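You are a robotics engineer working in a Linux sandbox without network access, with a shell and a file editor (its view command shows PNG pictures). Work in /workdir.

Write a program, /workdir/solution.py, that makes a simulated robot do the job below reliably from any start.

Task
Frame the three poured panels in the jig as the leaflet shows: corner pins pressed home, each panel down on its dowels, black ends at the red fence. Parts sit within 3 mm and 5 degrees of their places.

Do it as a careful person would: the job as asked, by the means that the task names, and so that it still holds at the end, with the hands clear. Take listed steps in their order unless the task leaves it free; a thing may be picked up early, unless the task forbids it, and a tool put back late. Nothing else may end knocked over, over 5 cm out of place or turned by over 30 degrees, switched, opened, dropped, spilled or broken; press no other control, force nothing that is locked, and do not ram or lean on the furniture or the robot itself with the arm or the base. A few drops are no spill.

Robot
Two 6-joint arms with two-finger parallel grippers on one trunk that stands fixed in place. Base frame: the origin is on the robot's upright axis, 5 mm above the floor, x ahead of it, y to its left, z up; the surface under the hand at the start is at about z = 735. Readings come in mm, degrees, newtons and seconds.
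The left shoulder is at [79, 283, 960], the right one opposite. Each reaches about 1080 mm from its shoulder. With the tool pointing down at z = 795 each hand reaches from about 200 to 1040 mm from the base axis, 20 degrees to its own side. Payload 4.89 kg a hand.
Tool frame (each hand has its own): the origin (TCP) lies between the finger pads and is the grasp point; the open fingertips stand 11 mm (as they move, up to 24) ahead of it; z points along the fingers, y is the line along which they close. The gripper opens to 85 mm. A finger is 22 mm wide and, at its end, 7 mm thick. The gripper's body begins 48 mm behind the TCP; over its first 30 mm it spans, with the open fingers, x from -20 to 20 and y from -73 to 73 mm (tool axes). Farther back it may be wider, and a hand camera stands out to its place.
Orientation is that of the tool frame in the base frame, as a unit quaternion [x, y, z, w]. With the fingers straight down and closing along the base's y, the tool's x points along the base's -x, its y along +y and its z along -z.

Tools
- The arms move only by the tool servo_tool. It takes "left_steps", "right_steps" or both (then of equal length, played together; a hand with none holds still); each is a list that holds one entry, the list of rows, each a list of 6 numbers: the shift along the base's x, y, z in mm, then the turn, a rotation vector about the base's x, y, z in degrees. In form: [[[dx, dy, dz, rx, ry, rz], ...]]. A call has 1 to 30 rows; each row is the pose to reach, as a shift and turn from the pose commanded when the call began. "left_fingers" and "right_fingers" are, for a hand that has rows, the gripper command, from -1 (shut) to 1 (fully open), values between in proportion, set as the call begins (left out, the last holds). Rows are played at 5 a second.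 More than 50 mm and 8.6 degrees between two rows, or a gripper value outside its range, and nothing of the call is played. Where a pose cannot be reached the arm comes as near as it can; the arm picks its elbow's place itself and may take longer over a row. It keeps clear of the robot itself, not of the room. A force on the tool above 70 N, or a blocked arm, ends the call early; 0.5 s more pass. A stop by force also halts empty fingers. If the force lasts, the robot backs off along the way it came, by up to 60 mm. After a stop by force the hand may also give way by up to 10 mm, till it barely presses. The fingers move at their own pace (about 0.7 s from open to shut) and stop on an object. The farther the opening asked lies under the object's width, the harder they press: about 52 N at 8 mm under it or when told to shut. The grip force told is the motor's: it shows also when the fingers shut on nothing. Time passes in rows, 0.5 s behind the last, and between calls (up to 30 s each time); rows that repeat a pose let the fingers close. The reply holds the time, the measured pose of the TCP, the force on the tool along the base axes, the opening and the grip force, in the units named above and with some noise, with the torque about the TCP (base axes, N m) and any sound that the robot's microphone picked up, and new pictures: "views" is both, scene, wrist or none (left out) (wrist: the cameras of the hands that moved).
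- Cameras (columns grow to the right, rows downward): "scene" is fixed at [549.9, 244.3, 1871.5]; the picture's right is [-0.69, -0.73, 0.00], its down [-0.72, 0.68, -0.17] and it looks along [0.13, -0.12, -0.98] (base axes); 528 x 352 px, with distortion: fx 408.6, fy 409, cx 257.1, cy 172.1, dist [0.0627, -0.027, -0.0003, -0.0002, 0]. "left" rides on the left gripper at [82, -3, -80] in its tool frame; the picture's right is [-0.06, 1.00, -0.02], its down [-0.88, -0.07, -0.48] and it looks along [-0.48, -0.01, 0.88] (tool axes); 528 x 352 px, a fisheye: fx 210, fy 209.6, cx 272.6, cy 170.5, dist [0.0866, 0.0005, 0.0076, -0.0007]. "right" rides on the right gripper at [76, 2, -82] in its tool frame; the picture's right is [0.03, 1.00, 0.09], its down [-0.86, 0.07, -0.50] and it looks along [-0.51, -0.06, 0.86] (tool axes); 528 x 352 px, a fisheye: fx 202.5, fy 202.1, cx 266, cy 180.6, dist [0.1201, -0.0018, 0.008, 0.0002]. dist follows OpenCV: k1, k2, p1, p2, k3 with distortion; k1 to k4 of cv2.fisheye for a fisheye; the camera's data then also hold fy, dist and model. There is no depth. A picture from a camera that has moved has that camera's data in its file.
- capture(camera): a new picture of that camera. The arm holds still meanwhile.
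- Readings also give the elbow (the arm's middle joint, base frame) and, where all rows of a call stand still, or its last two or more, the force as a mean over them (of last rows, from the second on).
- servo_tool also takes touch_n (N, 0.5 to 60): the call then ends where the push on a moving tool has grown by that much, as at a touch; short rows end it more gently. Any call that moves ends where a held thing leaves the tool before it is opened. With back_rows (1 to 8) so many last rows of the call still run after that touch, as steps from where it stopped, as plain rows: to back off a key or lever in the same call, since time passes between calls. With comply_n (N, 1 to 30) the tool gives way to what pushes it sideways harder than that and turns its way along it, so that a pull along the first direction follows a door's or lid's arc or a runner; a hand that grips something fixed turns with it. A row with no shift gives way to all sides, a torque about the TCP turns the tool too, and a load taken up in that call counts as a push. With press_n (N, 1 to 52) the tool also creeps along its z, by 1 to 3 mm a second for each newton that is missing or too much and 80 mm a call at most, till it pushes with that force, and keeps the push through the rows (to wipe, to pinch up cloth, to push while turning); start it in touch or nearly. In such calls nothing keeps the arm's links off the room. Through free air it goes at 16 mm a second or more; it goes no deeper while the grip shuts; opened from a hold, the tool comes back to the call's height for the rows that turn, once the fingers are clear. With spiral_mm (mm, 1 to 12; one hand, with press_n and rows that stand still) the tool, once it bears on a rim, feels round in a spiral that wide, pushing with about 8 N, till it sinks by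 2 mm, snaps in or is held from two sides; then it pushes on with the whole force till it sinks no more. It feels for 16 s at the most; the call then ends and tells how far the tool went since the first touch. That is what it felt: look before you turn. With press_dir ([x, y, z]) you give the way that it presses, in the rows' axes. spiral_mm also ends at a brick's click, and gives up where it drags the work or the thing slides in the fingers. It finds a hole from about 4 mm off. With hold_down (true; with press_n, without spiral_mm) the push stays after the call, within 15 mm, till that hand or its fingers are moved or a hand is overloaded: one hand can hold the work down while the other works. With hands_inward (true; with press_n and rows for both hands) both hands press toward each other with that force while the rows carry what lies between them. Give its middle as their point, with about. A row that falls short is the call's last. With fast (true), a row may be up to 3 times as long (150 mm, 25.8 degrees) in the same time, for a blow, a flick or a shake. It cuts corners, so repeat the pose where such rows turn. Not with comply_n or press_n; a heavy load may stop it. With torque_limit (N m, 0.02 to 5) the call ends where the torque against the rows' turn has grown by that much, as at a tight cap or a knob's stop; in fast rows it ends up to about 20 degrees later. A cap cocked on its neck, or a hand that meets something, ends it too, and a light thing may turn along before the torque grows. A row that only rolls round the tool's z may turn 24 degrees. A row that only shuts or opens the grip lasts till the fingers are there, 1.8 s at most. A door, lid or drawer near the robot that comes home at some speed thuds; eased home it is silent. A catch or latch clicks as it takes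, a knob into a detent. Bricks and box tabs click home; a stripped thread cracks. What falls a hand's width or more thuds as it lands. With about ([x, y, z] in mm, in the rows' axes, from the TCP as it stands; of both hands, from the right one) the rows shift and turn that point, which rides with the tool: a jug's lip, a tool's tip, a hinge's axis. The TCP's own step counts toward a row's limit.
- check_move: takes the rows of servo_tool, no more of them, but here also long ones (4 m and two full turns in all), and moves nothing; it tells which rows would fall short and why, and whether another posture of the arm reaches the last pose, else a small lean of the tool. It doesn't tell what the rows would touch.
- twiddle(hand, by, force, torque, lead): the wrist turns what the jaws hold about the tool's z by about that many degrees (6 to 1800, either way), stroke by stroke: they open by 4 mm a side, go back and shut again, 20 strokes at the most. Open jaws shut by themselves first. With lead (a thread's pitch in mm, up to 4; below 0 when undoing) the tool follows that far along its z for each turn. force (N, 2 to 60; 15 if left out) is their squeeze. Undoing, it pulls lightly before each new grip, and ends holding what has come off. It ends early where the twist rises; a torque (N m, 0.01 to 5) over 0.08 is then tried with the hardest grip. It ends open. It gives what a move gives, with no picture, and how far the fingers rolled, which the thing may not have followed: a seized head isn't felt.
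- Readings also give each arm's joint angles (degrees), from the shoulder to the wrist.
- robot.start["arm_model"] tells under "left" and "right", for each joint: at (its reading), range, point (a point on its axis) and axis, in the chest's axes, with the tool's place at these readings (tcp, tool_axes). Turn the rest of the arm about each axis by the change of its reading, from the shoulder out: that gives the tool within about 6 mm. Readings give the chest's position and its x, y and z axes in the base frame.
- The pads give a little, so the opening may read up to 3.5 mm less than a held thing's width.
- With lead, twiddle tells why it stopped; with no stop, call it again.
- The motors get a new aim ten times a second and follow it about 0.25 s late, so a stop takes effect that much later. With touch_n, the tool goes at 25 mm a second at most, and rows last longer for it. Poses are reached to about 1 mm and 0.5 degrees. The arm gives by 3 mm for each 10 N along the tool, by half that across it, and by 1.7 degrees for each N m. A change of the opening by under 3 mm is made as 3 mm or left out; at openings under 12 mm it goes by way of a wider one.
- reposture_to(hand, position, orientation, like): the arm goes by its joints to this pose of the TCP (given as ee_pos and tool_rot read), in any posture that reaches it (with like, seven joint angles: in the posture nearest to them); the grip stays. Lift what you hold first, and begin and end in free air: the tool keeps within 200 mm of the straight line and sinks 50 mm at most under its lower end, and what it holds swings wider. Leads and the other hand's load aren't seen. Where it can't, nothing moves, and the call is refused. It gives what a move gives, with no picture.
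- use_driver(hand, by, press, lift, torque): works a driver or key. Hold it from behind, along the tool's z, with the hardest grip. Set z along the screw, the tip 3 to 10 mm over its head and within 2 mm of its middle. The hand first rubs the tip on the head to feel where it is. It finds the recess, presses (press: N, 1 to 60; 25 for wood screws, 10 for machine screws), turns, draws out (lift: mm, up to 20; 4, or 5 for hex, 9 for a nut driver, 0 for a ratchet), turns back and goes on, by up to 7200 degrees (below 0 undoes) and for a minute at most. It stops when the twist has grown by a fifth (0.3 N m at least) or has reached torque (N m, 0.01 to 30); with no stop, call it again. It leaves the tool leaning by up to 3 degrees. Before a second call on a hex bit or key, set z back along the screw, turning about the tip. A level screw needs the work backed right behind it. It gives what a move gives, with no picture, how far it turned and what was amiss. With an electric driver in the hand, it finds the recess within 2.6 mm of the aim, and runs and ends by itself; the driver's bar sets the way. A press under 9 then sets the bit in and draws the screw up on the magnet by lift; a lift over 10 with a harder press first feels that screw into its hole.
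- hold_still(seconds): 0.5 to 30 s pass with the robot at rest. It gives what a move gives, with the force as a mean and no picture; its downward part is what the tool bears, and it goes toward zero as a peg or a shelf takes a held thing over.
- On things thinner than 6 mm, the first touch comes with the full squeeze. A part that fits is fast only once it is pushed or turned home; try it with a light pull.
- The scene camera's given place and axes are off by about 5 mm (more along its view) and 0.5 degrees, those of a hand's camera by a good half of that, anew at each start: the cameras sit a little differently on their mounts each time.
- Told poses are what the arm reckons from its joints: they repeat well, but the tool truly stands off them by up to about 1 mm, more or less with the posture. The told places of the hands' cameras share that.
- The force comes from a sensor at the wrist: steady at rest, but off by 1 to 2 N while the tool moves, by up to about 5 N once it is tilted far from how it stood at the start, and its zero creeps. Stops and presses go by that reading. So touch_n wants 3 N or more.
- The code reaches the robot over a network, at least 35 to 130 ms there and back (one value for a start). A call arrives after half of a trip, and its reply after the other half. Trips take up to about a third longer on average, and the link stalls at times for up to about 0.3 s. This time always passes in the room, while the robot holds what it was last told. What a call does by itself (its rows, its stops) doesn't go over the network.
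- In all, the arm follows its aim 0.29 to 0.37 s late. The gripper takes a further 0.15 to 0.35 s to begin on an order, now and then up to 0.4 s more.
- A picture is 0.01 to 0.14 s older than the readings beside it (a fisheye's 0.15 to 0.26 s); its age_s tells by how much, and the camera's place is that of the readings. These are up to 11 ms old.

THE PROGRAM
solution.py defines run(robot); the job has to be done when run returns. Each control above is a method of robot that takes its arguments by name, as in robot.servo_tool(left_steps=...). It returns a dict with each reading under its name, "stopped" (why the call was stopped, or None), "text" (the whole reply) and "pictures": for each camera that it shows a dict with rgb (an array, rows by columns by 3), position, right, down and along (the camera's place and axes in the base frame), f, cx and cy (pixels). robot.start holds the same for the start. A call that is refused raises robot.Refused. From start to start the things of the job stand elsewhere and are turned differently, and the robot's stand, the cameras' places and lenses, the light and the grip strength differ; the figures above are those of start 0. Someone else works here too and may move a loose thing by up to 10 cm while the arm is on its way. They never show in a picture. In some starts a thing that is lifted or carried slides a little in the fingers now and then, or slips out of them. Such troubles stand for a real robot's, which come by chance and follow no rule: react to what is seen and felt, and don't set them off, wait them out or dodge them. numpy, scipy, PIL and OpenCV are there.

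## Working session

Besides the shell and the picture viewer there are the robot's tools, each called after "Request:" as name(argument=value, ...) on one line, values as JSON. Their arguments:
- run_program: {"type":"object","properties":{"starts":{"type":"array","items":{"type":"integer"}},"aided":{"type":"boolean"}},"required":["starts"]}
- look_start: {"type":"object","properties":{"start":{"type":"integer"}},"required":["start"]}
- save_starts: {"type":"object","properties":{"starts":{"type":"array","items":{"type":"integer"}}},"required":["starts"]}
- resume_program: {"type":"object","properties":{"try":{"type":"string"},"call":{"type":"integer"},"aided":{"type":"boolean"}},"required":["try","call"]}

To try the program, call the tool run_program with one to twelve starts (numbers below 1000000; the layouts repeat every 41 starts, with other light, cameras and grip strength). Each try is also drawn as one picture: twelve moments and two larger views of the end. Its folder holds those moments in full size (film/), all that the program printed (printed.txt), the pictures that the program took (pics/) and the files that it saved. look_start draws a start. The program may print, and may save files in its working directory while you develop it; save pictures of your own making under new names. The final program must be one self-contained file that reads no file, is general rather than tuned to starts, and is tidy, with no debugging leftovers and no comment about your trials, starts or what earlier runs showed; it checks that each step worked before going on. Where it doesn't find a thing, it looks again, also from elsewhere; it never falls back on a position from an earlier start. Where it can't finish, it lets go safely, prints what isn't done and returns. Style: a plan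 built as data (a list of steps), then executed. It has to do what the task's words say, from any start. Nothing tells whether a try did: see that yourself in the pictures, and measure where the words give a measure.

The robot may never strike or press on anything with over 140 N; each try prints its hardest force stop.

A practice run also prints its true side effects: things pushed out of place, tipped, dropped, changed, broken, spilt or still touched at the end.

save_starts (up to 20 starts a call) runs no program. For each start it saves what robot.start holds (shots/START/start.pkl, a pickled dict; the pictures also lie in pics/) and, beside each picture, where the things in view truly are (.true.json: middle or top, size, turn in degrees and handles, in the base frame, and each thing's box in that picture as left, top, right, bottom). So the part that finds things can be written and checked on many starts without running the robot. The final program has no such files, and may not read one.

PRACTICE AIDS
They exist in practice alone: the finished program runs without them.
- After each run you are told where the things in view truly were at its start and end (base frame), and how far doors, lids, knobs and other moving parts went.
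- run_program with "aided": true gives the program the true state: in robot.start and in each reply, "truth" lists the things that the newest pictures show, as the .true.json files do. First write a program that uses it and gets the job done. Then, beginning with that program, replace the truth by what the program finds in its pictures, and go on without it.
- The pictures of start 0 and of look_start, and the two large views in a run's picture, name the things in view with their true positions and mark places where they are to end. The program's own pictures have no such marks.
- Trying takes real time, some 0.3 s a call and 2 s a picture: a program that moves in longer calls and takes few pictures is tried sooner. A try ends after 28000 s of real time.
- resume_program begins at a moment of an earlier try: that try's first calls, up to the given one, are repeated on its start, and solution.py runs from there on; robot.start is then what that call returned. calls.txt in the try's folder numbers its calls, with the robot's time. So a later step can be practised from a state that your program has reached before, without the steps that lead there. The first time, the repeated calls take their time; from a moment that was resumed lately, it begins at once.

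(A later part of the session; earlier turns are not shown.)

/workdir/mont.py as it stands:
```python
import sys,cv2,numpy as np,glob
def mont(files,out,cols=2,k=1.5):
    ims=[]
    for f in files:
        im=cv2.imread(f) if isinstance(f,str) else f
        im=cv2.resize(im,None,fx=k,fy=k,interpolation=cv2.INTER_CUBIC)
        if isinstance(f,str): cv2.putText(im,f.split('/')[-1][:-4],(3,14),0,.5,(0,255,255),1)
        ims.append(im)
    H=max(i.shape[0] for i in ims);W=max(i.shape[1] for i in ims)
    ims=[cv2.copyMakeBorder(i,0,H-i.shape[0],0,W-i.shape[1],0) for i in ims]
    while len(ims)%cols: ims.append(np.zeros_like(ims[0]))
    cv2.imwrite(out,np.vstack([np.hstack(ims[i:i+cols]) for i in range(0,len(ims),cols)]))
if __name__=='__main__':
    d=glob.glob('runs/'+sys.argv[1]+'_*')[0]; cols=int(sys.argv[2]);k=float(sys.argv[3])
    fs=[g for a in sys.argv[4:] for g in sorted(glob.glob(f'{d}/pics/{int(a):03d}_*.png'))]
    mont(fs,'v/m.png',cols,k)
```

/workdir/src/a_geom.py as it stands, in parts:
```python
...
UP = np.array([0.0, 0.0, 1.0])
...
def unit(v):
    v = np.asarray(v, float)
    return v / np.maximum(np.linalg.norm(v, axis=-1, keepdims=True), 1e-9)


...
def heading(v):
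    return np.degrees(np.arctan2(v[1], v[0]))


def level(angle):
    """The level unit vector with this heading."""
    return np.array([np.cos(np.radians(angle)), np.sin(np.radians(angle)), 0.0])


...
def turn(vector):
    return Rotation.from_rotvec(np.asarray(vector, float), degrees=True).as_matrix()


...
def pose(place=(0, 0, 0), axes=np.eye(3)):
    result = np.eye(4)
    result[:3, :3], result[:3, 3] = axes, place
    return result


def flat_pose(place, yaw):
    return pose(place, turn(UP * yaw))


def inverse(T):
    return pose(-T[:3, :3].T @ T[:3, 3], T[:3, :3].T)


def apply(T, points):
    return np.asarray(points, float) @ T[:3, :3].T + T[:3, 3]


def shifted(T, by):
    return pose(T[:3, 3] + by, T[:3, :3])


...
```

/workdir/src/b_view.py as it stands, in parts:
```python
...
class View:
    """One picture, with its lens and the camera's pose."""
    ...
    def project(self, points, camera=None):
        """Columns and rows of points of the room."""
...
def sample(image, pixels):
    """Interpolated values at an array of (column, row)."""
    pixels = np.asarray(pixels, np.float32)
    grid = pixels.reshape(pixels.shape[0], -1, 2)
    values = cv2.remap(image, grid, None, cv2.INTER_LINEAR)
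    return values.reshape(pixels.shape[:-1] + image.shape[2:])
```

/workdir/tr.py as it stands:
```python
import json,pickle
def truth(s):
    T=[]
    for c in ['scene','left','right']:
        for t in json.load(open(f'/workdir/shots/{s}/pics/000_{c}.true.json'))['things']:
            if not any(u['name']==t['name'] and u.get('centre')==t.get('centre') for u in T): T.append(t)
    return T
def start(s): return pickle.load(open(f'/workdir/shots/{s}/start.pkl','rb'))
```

View /workdir/v/m.png

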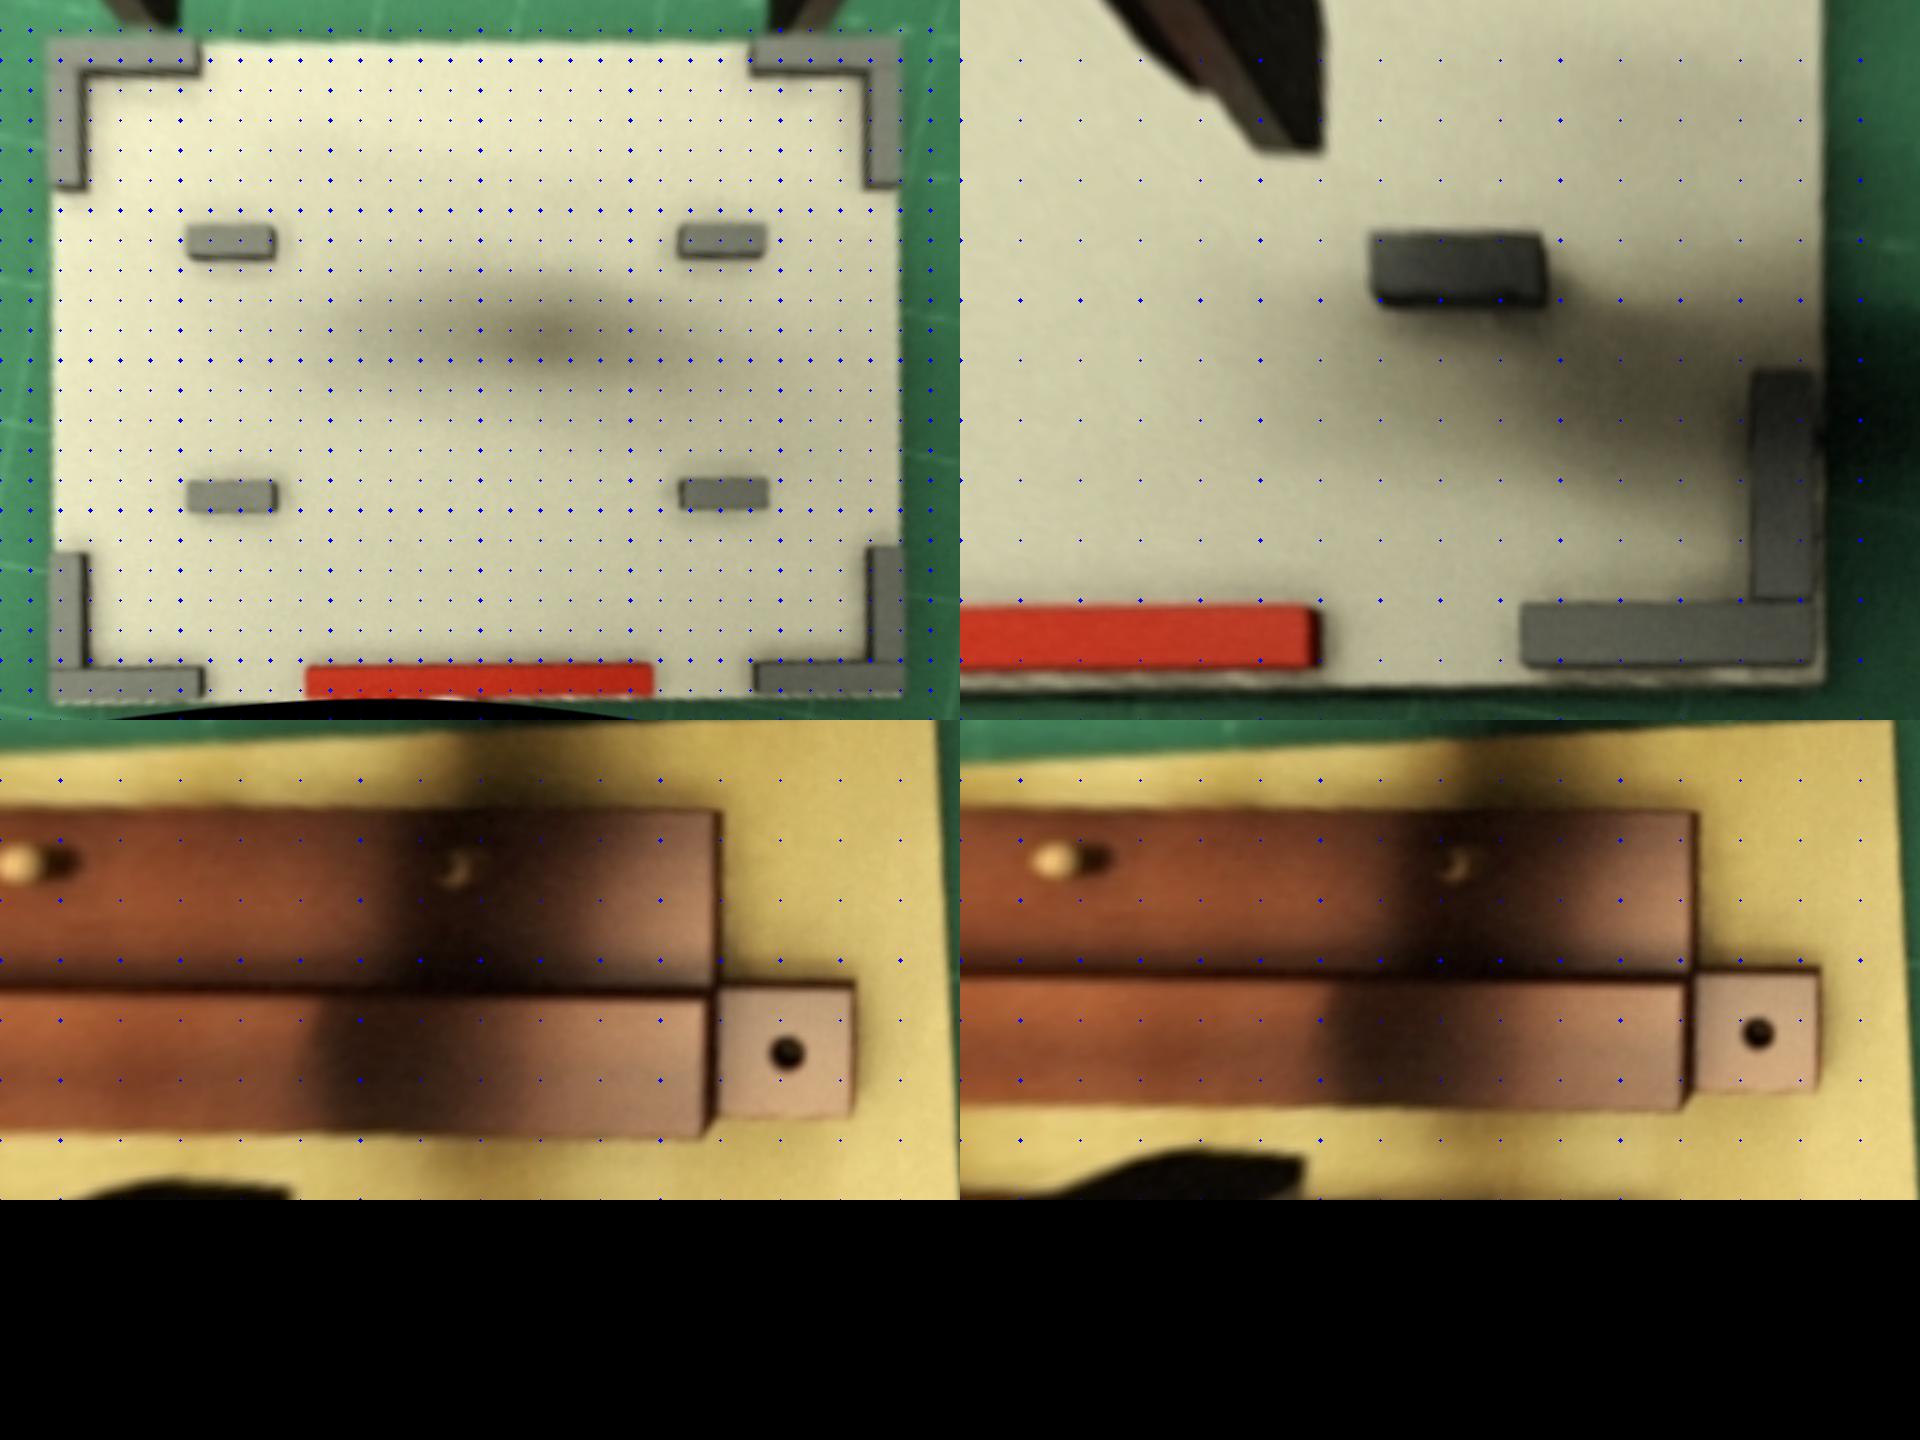

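```bash
cd /workdir; cat > geo.py <<'E'
exec(open('src/a_geom.py').read()+open('src/b_view.py').read())
import pickle
from mont import mont
from scipy.optimize import least_squares
def samples(boxes,holes,counts=None):
    P,N,K,H=[],[],[],[];cs=[];i=0
    for lo,hi in boxes:
        lo,hi=np.minimum(lo,hi),np.maximum(lo,hi)
        for ax in (0,1):
            for sg,at in ((-1,lo[ax]),(1,hi[ax])):
                n=counts[i] if counts else max(2,int((hi-lo)[1-ax]/4)); i+=1; cs.append(n)
                for t in np.linspace(lo[1-ax]+2.5,hi[1-ax]-2.5,n):
                    for k,z in ((0,hi[2]),(1,lo[2])):
                        p=[0,0,z];p[ax]=at;p[1-ax]=t;nn=[0,0,0];nn[ax]=sg
                        P.append(p);N.append(nn);K.append(k);H.append(hi[2]-lo[2])
    for x,y,z,r in holes:
        for a in range(0,360,30):
            P.append(np.array([x,y,z])+r*level(a));N.append(level(a));K.append(2);H.append(0)
    return np.array(P,float),np.array(N,float),np.array(K),np.array(H),cs
def hits(eye,P,boxes):
    B=np.sort(np.array(boxes,float),axis=1)
    d=(eye-P)[:,None,:]; d=np.where(abs(d)<1e-9,1e-9,d)
    t0=(B[None,:,0]-P[:,None])/d;t1=(B[None,:,1]-P[:,None])/d
    a=np.minimum(t0,t1).max(-1);b=np.maximum(t0,t1).min(-1)
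    return ((b>np.maximum(a,0))&(a<1)).any(1)
def hand(w):
    tip=np.interp(w,[0,12,20,40,60,85],[24.2,24.8,24.6,22.9,19.2,11.3])
    return [((-15,s*(w/2-4),tip-45),(15,s*(w/2+16),tip+4)) for s in(-1,1)]+[((-24,-80,-120),(24,80,tip-34))]
def measure(v,cam,T,boxes,holes,reach,tool=None,w=85,others=()):
    P,N,K,H,cs=samples(boxes,holes)
    eye=apply(np.linalg.inv(T),cam[:3,3])
    facing=((eye-P)*N).sum(1)>0
    keep=(K!=1)|facing
    probe=P+0.3*N+np.where(K==1,.3,-.3)[:,None]*UP
    B=np.sort(np.array(boxes,float),axis=1)
    keep&=(K==2)|~((probe[:,None]>B[None,:,0])&(probe[:,None]<B[None,:,1])).all(-1).any(1)
    keep&=~hits(eye,P+.2*N+.2*UP,boxes)
    W=apply(T,P)
    if tool is not None: keep&=~hits(apply(inverse(tool),cam[:3,3]),apply(inverse(tool),W),hand(w))
    for To,bo in others: keep&=~hits(apply(np.linalg.inv(To),cam[:3,3]),apply(np.linalg.inv(To),W+.3*UP),bo)
    px=v.project(W,cam); tg=unit(v.project(apply(T,P+np.cross(UP,N)*.1),cam)-px)
    n=np.stack([tg[:,1],-tg[:,0]],1); n*=np.sign(((v.project(apply(T,P+N*.1),cam)-px)*n).sum(1))[:,None]
    width=abs(((v.project(apply(T,P+np.where(K==1,1,-1)[:,None]*H[:,None]*UP),cam)-px)*n).sum(1))
    keep&=(px[:,0]>8)&(px[:,0]<520)&(px[:,1]>8)&(px[:,1]<344)&(np.linalg.norm(px-v.centre,axis=1)<235)
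    keep&=~((K==0)&facing&(width<4))
    pol=np.where(K==0,np.where(facing,-1,0),1)
    t=np.arange(-reach,reach+.01,.25)
    im=cv2.GaussianBlur(v.rgb,(0,0),.6)
    Q=px[:,None]+t[None,:,None]*n[:,None]
    g=sum(sample(im,Q+.7*n[:,None]+k*tg[:,None])-sample(im,Q-.7*n[:,None]+k*tg[:,None]) for k in(-1,0,1))/3
    r=np.where(pol[:,None]==0,np.sqrt((g**2).mean(-1)),pol[:,None]*g.mean(-1))
    j=r.argmax(1); keep&=(j>0)&(j<len(t)-1)&(r.max(1)>5)
    wgt=np.clip(r-.8*r.max(1,keepdims=True),0,None)*(abs(t[None]-t[j][:,None])<1.5)
    off=(wgt*t).sum(1)/(wgt.sum(1)+1e-9)
    return dict(keep=keep,px=px+off[:,None]*n,n=n,cs=cs,p0=px)
def quad(x0,x1,y0,y1,z0,z1): return [((a*x0,b*y0,z0),(a*x1,b*y1,z1)) for a in(-1,1) for b in(-1,1)]
def jig(g):
    return [((-149,-g['py'],g['pz']),(149,g['py'],10))]+quad(g['ax0'],g['xo'],g['yi'],g['yo'],10,g['h'])+quad(g['xi'],g['xo'],g['by0'],g['yi'],10,g['h'])+quad(g['sx0'],g['sx1'],g['sy0'],g['sy1'],10,g['sh'])+[((-g['rx'],-g['ryo'],10),(g['rx'],-g['ryi'],g['rh']))],[]
GJ=dict(py=116,pz=0,ax0=95,xo=146,yi=103,yo=113,h=18,xi=136,by0=63,sx0=70,sx1=100,sy0=39,sy1=49,sh=15,rx=60,ryo=113,ryi=103,rh=18)
def longbar(g):
    return [((-g['rl'],-26,0),(g['rl'],g['ry'],g['rh'])),((-g['ll'],g['ry'],0),(g['ll'],g['ly'],g['lh']))]+[((s*g['rl'],-26,0),(s*g['L'],g['ry'],g['th'])) for s in(-1,1)],[(s*g['hx'],g['hy'],g['th'],g['hr']) for s in(-1,1)]
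GL=dict(rl=112,ry=-4,rh=18,ll=112,ly=26,lh=6,L=135,th=9,hx=124,hy=-15,hr=3)
def solve(D,fn,g,T0,mount=np.zeros(6),free_mount=True,s0=.9705,free_s=True,pv=.3,show=(),reaches=(7,4,3,2,2),zfix=False):
    V=[View(d['pic']) for d in D]; keys=list(g)
    x=np.r_[0,0,0,0,0,mount,[g[k] for k in keys],np.zeros(6*len(V))]; x0=x.copy()
    sig=np.r_[10,10,1e-3 if zfix else 10,3,3 if free_s else 1e-4,np.array([4,4,4,.6,.6,.6])*(1 if free_mount else 1e-4),[3]*len(keys),np.tile([pv,pv,pv,pv/8,pv/8,pv/8],len(V))]
    def un(x):
        T=T0@flat_pose(x[:3],x[3])@np.diag([s0+x[4]/100]*3+[1])
        e=x[11+len(keys):].reshape(-1,6)
        return T,[shifted(v.told@pose(x[5:8],turn(x[8:11]+k[3:])),k[:3]) for v,k in zip(V,e)],dict(zip(keys,x[11:]))
    for reach in reaches:
        T,C,gg=un(x); M=[measure(v,c,T,*fn(gg),reach,d.get('tool'),d.get('w',85)) for v,c,d in zip(V,C,D)]
        def res(x):
            T,C,gg=un(x); W=apply(T,samples(*fn(gg),M[0]['cs'])[0])
            return np.concatenate([((v.project(W[m['keep']],c)-m['px'][m['keep']])*m['n'][m['keep']]).sum(1) for v,c,m in zip(V,C,M)])
        r=res(x);Jm=np.stack([(res(x+1e-3*e)-r)/1e-3 for e in np.eye(len(x))],1);dx=np.zeros(len(x))
        sg=sig.copy()
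        if reach>3.5: sg[11:]*=.01
        for it in range(8):
            w=1/(1+((r+Jm@dx)/(reach/5))**2)
            dx=-np.linalg.solve(Jm.T@(w[:,None]*Jm)+np.diag(1/sg**2),Jm.T@(w*r)+(x-x0)/sg**2)
        x=x+dx; print(reach,len(r),np.median(abs(res(x))))
    T,C,gg=un(x); np.set_printoptions(precision=2,suppress=True,linewidth=150)
    print('pose',T[:3,3],heading(T[:3,0]),'s',s0+x[4]/100,'mount',x[5:11]);print({k:round(float(v),2) for k,v in gg.items()});print(x[11+len(keys):].reshape(-1,6))
    ims=[]
    for i in show:
        im=cv2.resize(V[i].rgb[:,:,::-1].astype(np.uint8),None,fx=3,fy=3,interpolation=cv2.INTER_CUBIC)
        for p,q in zip(M[i]['p0'][M[i]['keep']],M[i]['px'][M[i]['keep']]):
            cv2.circle(im,tuple(np.round(p*3+1).astype(int)),1,(255,0,0),-1);cv2.circle(im,tuple(np.round(q*3+1).astype(int)),1,(0,255,255),-1)
        ims.append(im)
    if ims: mont(ims,'v/m.png',1,1)
    return T,x[5:11],gg
L=pickle.load(open('runs/006_start0/left.pkl','rb'));R=pickle.load(open('runs/006_start0/right.pkl','rb'))
O=[dict(pic=o['pictures']['left']) for o in pickle.load(open('runs/005_start0/out.pkl','rb'))]
MT=inverse(View(L[0]['pic']).told)@L[0]['tool']
for o in O:o['tool']=View(o['pic']).told@MT
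if __name__=='__main__':
    T,m,g=solve(L[:9]+L[11:18],jig,GJ,flat_pose([729,86,735],-118),show=[0])
    solve([O[8],O[9],O[10],O[7],L[12]],longbar,GL,flat_pose([896,268,741],138),mount=m,free_mount=False,free_s=False,show=[1,0],reaches=(4,3,3,2,2))
E
time python3 geo.py
```

```text
7 5178 0.5045980766141762
4 4946 0.46620752850225095
3 4969 0.13803310380811457
2 4621 0.13182556269828222
2 4591 0.13041628789214693
pose [728.87  87.45 737.  ] -117.5037586578918 s 0.9638241418463243 mount [ 2.21 -0.09  1.61 -0.3  -0.24 -0.29]
{'py': 116.02, 'pz': -3.88, 'ax0': 95.97, 'xo': 146.89, 'yi': 102.83, 'yo': 113.91, 'h': 14.96, 'xi': 136.02, 'by0': 62.86, 'sx0': 70.37, 'sx1': 100.16, 'sy0': 38.57, 'sy1': 49.57, 'sh': 14.66, 'rx': 59.75, 'ryo': 113.99, 'ryi': 103.02, 'rh': 15.04}
[[-0.36 -0.37 -0.46  0.02 -0.03 -0.03]
 [ 0.11 -0.07 -0.06 -0.01  0.01 -0.  ]
 [-0.25 -0.14  0.08 -0.02  0.01  0.03]
 [ 0.32 -0.31 -0.25  0.01  0.02 -0.02]
 [-0.18  0.07  0.1   0.01  0.02 -0.  ]
 [-0.13 -0.13  0.07 -0.    0.03  0.  ]
 [ 0.16  0.28  0.51  0.   -0.01  0.01]
 [ 0.14  0.11  0.12  0.   -0.01  0.02]
 [ 0.    0.15 -0.02  0.01 -0.01  0.01]
 [ 0.04 -0.24  0.35 -0.02 -0.01 -0.01]
 [-0.04 -0.17  0.07 -0.01 -0.02 -0.01]
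 [ 0.07 -0.05 -0.2   0.   -0.01  0.  ]
 [ 0.04 -0.03 -0.05 -0.   -0.01  0.  ]
 [-0.02  0.38 -0.19  0.01  0.01  0.  ]
 [ 0.02  0.55 -0.25  0.01  0.02 -0.01]
 [ 0.07 -0.04  0.15 -0.01 -0.    0.  ]]
4 574 0.46713535415143914
3 570 0.19763589554445088
3 570 0.19806805900632932
2 569 0.19505812192223682
2 569 0.19779373303861075
pose [896.58 269.26 741.05] 137.74427131683697 s 0.9704999999791927 mount [ 2.21 -0.09  1.61 -0.3  -0.24 -0.29]
{'rl': 112.13, 'ry': -4.15, 'rh': 16.92, 'll': 110.75, 'ly': 26.36, 'lh': 5.97, 'L': 134.83, 'th': 7.75, 'hx': 123.8, 'hy': -14.98, 'hr': 2.59}
[[ 0.06  0.06 -0.02 -0.    0.    0.  ]
 [ 0.17  0.21  0.06 -0.    0.01  0.  ]
 [-0.01  0.02  0.02  0.    0.    0.  ]
 [-0.18 -0.21  0.02 -0.   -0.01 -0.02]
 [-0.04 -0.08 -0.09  0.   -0.01 -0.  ]]
real	0m3.889s
user	0m4.784s
sys	0m0.184s
```

View /workdir/v/m.png

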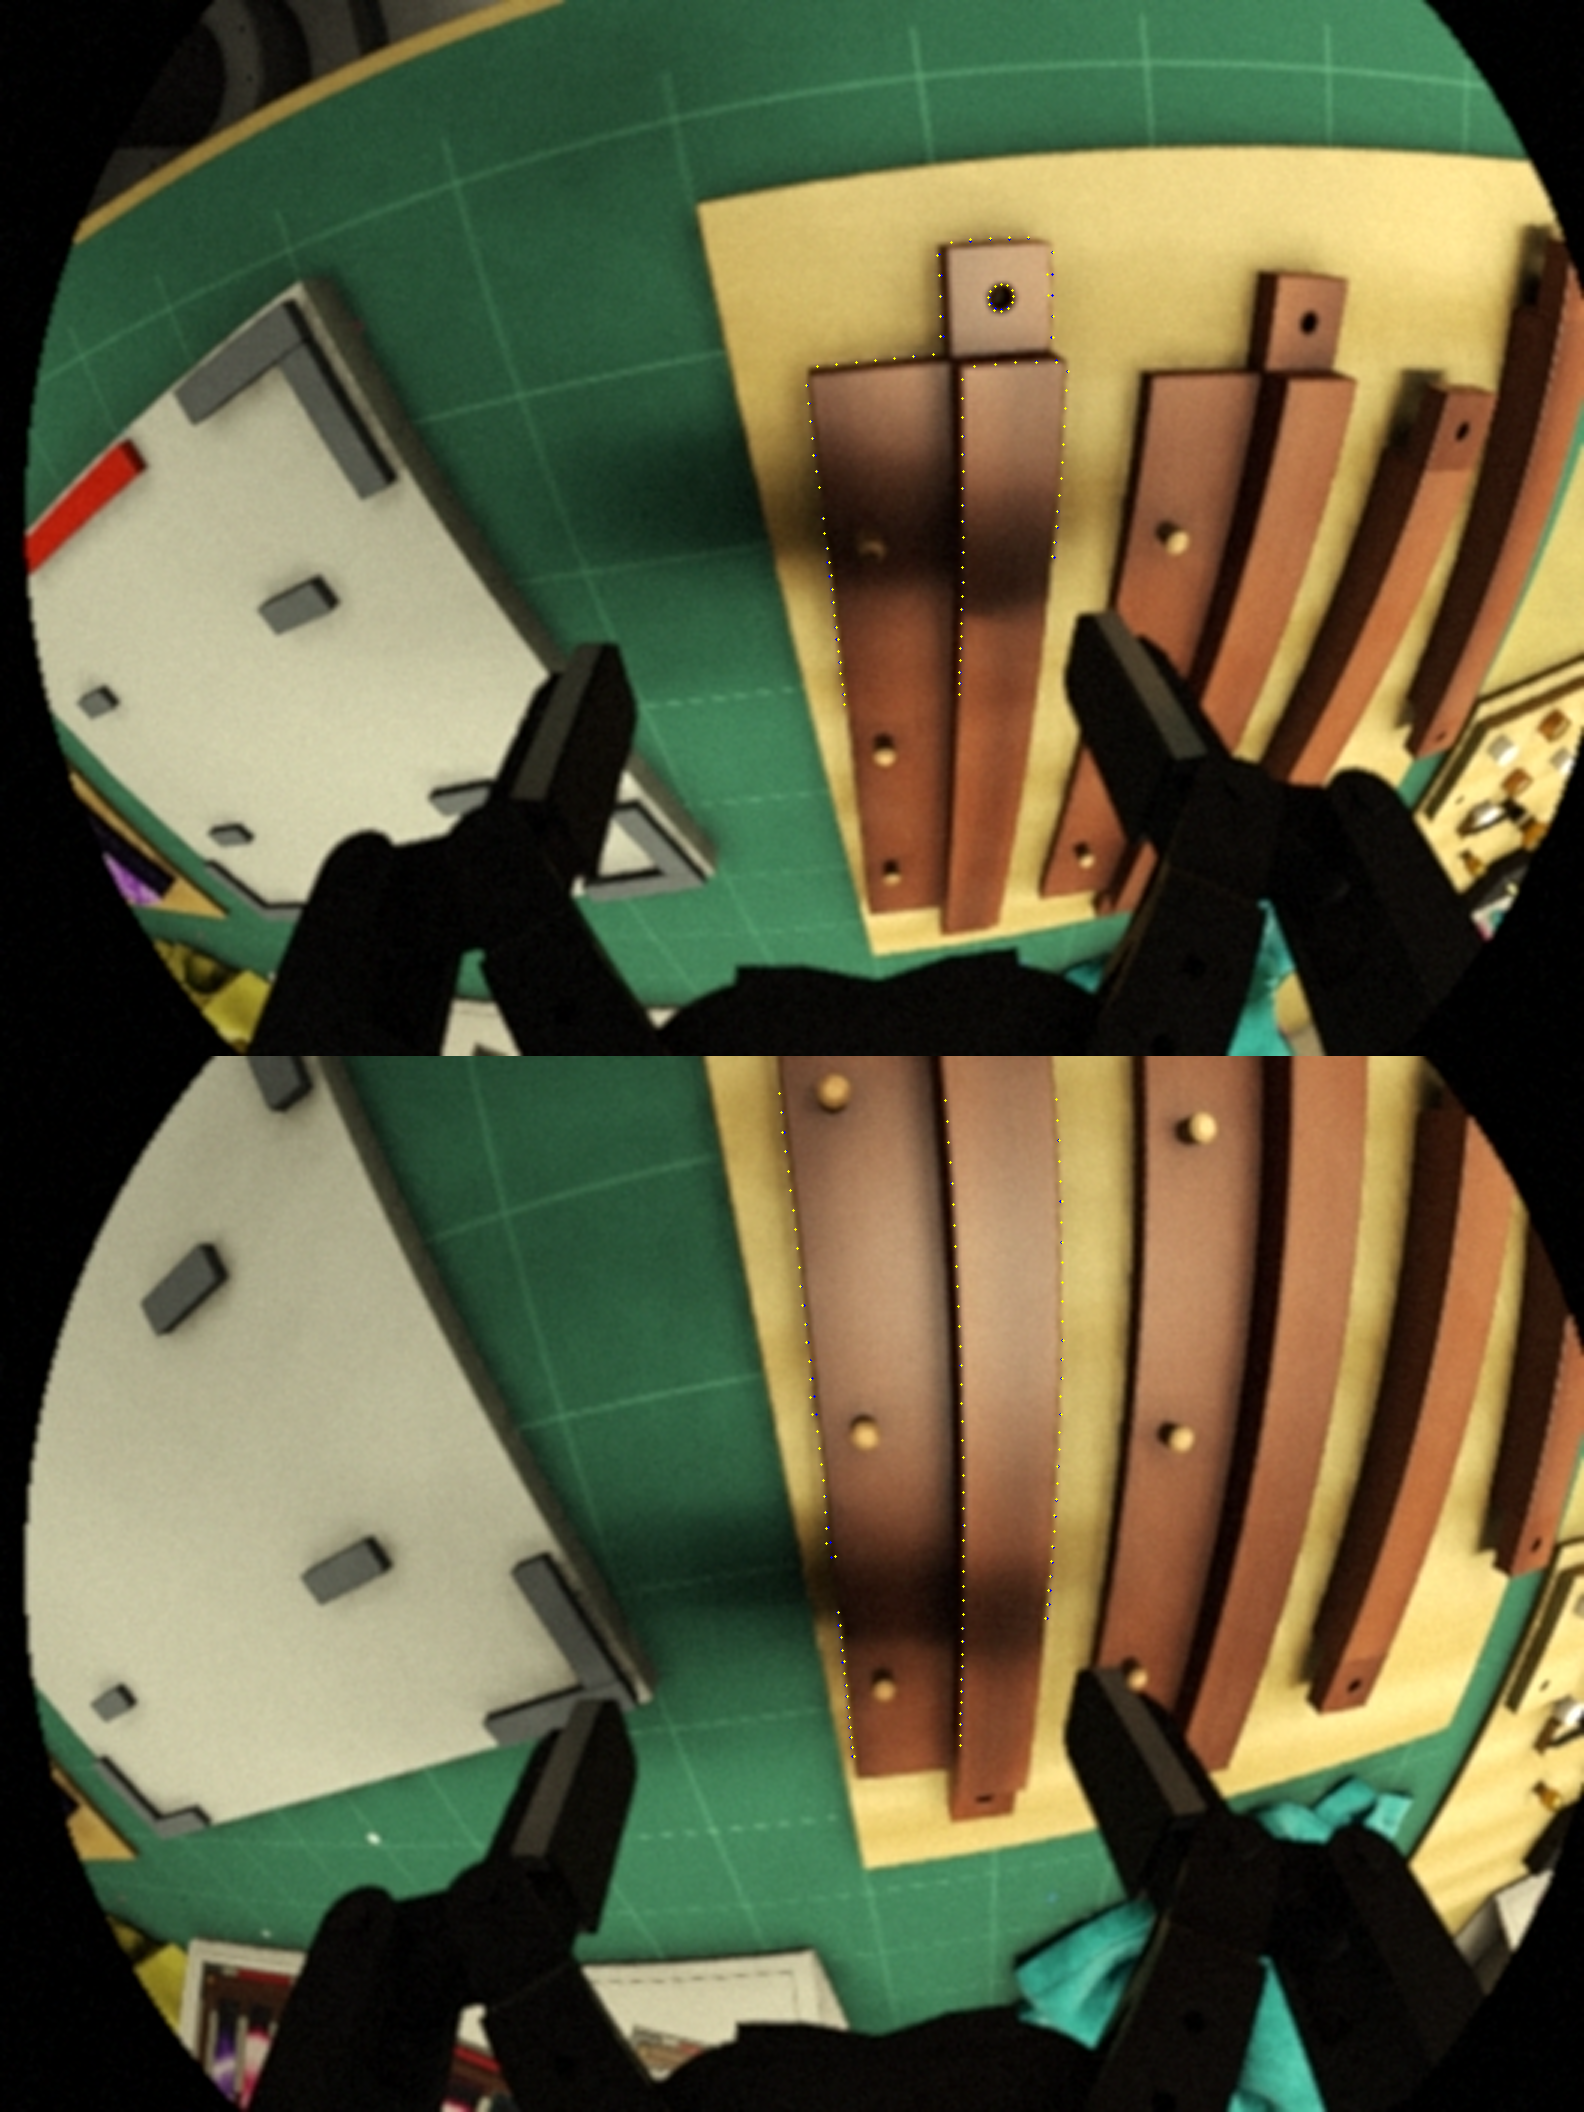

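```bash
cd /workdir; cat > t2.py <<'E'
exec(open('src/a_geom.py').read()+open('src/b_view.py').read())
from tr import *
np.set_printoptions(precision=1,suppress=True,linewidth=150)
A=[];models=set()
for s in range(41):
    d=start(s)
    for c in('left','right'):
        v=View(d['pictures'][c]);T=pose(d[c+'_ee_pos'],Rotation.from_quat(d[c+'_tool_rot']).as_matrix())
        M=inverse(T)@v.told; models.add((c,v.fisheye,v.rgb.shape))
        A.append([*M[:3,3],np.degrees(np.arctan2(-M[0,2],M[2,2])),np.degrees(M[1,2]),np.degrees(M[0,0]),v.focal[0],*v.centre,v.dist[0]*100])
    models.add(('scene',d['pictures']['scene']['model'],tuple(np.round(d['chest position']))))
print(np.min(A,0),np.max(A,0),models)
def outline(t,pad=0):
    a,b=t['size'][0]/2,t['size'][1]/2
    P=[(x,y,0) for x in np.linspace(-a,a,60) for y in(-b,b)]+[(x,y,0) for y in np.linspace(-b,b,60) for x in(-a,a)]
    return apply(flat_pose(t['centre'],t['yaw']),P)[:,:2]
for s in range(41):
    T=[t for t in truth(s) if 'size' in t]
    parts=[t for t in T if t['name'].endswith(('bar','panel','jig'))]
    out=[]
    for t in parts:
        if 'jig' in t['name']: continue
        O=np.vstack([outline(u) for u in parts if u is not t])
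        yaw=t['yaw']+(90 if 'panel' in t['name'] else 0);L,W=max(t['size'][:2]),min(t['size'][:2])
        Q=apply(inverse(flat_pose(t['centre'],yaw)),np.c_[O,np.zeros(len(O))])
        gap=lambda x:min([abs(y)-W/2 for y in Q[abs(Q[:,0]-x)<13,1]]+[99])
        if gap(0)<13: out.append((t['name'][:5],int(gap(0)),int(max(gap(x) for x in np.linspace(-L/2+25,L/2-25,9)))))
    lf=[t for t in T if 'leaflet' in t['name']]
    dl=''
    if lf:
        Ol=outline(lf[0]);dl=[(t['name'][:5],int(g)) for t in parts if (g:=np.linalg.norm(outline(t)[:,None]-Ol[None],axis=-1).min())<110]
    r=lambda n,y=420:[int(np.hypot(t['centre'][0]-60,t['centre'][1]-y)) for t in T if t['name'].endswith(n)]
    print(s,'bars',max(r('bar')),'jig',r('jig'),r('jig',-420),'pan',max(r('panel')),'pins',min(r('pin')),max(r('pin')),'xmin',min(t['centre'][0] for t in T if 'pin' in t['name']),out,'LF',dl)
E
python3 t2.py
```

```text
[ 71.8  -6.5 -86.   20.6  -3.9  -6.1 193.  248.2 165.4   5.5] [ 85.    5.2 -78.3  30.6   4.    6.2 231.  279.8 186.6  15.9] {('left', True, (352, 528, 3)), ('right', True, (352, 528, 3)), ('scene', 'radial', (np.float64(0.0), np.float64(-0.0), np.float64(960.0)))}
0 bars 940 jig [747] [838] pan 819 pins 586 722 xmin 362.0 [] LF 
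1 bars 947 jig [780] [790] pan 851 pins 622 747 xmin 342.0 [] LF 
2 bars 706 jig [433] [983] pan 505 pins 306 477 xmin 290.0 [] LF 
3 bars 972 jig [795] [818] pan 867 pins 638 778 xmin 388.0 [] LF 
4 bars 991 jig [788] [821] pan 837 pins 590 726 xmin 366.0 [] LF [('frami', 65), ('teal ', 91)]
5 bars 559 jig [328] [946] pan 606 pins 323 552 xmin 277.0 [] LF [('frami', 107), ('teal ', 104)]
6 bars 577 jig [375] [987] pan 524 pins 298 445 xmin 317.0 [] LF 
7 bars 972 jig [700] [865] pan 783 pins 531 635 xmin 304.0 [] LF 
8 bars 769 jig [566] [1072] pan 664 pins 409 487 xmin 399.0 [] LF 
9 bars 726 jig [544] [1045] pan 658 pins 405 518 xmin 418.0 [] LF 
10 bars 778 jig [550] [1026] pan 738 pins 422 611 xmin 414.0 [] LF 
11 bars 932 jig [750] [821] pan 799 pins 527 627 xmin 305.0 [] LF [('frami', 77)]
12 bars 969 jig [766] [800] pan 866 pins 579 701 xmin 375.0 [] LF [('frami', 76), ('long ', 105), ('teal ', 103)]
13 bars 623 jig [480] [960] pan 663 pins 433 556 xmin 401.0 [] LF 
14 bars 995 jig [770] [821] pan 855 pins 583 716 xmin 373.0 [] LF []
15 bars 647 jig [478] [921] pan 625 pins 448 551 xmin 323.0 [] LF [('frami', 47), ('long ', 73)]
16 bars 621 jig [380] [1008] pan 550 pins 303 413 xmin 277.0 [] LF 
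17 bars 1015 jig [746] [856] pan 810 pins 548 715 xmin 423.0 [] LF []
18 bars 625 jig [396] [957] pan 595 pins 307 443 xmin 300.0 [] LF 
19 bars 954 jig [760] [765] pan 862 pins 594 683 xmin 335.0 [] LF [('frami', 57), ('long ', 100), ('teal ', 99)]
20 bars 960 jig [834] [791] pan 885 pins 676 758 xmin 340.0 [] LF 
21 bars 599 jig [393] [938] pan 659 pins 328 521 xmin 306.0 [] LF [('teal ', 108)]
22 bars 906 jig [735] [742] pan 878 pins 654 768 xmin 340.0 [] LF []
23 bars 913 jig [781] [711] pan 854 pins 649 758 xmin 290.0 [] LF [('frami', 73), ('long ', 48)]
24 bars 635 jig [407] [977] pan 509 pins 344 450 xmin 355.0 [] LF 
25 bars 995 jig [749] [820] pan 807 pins 544 639 xmin 263.0 [] LF [('frami', 94), ('long ', 63)]
26 bars 871 jig [689] [755] pan 813 pins 592 686 xmin 285.0 [] LF [('purpl', 101)]
27 bars 1029 jig [842] [912] pan 891 pins 652 713 xmin 437.0 [] LF 
28 bars 963 jig [760] [846] pan 786 pins 534 627 xmin 340.0 [] LF [('frami', 42), ('long ', 87), ('teal ', 75)]
29 bars 459 jig [561] [675] pan 916 pins 666 864 xmin 378.0 [] LF 
30 bars 934 jig [773] [833] pan 852 pins 589 707 xmin 385.0 [] LF [('frami', 105), ('long ', 94)]
31 bars 722 jig [546] [1112] pan 615 pins 445 519 xmin 465.0 [] LF 
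32 bars 969 jig [798] [884] pan 849 pins 601 691 xmin 382.0 [] LF 
33 bars 916 jig [784] [722] pan 866 pins 637 760 xmin 307.0 [('pink ', 12, 30)] LF [('frami', 99)]
34 bars 702 jig [475] [939] pan 667 pins 431 544 xmin 418.0 [] LF [('frami', 107), ('long ', 102)]
35 bars 684 jig [542] [1041] pan 698 pins 408 606 xmin 436.0 [] LF 
36 bars 970 jig [797] [746] pan 877 pins 605 729 xmin 378.0 [] LF [('long ', 105), ('purpl', 100)]
37 bars 651 jig [389] [1019] pan 558 pins 341 442 xmin 333.0 [] LF 
38 bars 966 jig [792] [840] pan 827 pins 611 702 xmin 371.0 [] LF [('frami', 69), ('long ', 109), ('purpl', 95), ('pink ', 84)]
39 bars 761 jig [559] [1102] pan 722 pins 426 559 xmin 461.0 [] LF 
40 bars 900 jig [699] [895] pan 762 pins 484 549 xmin 316.0 [] LF 
```

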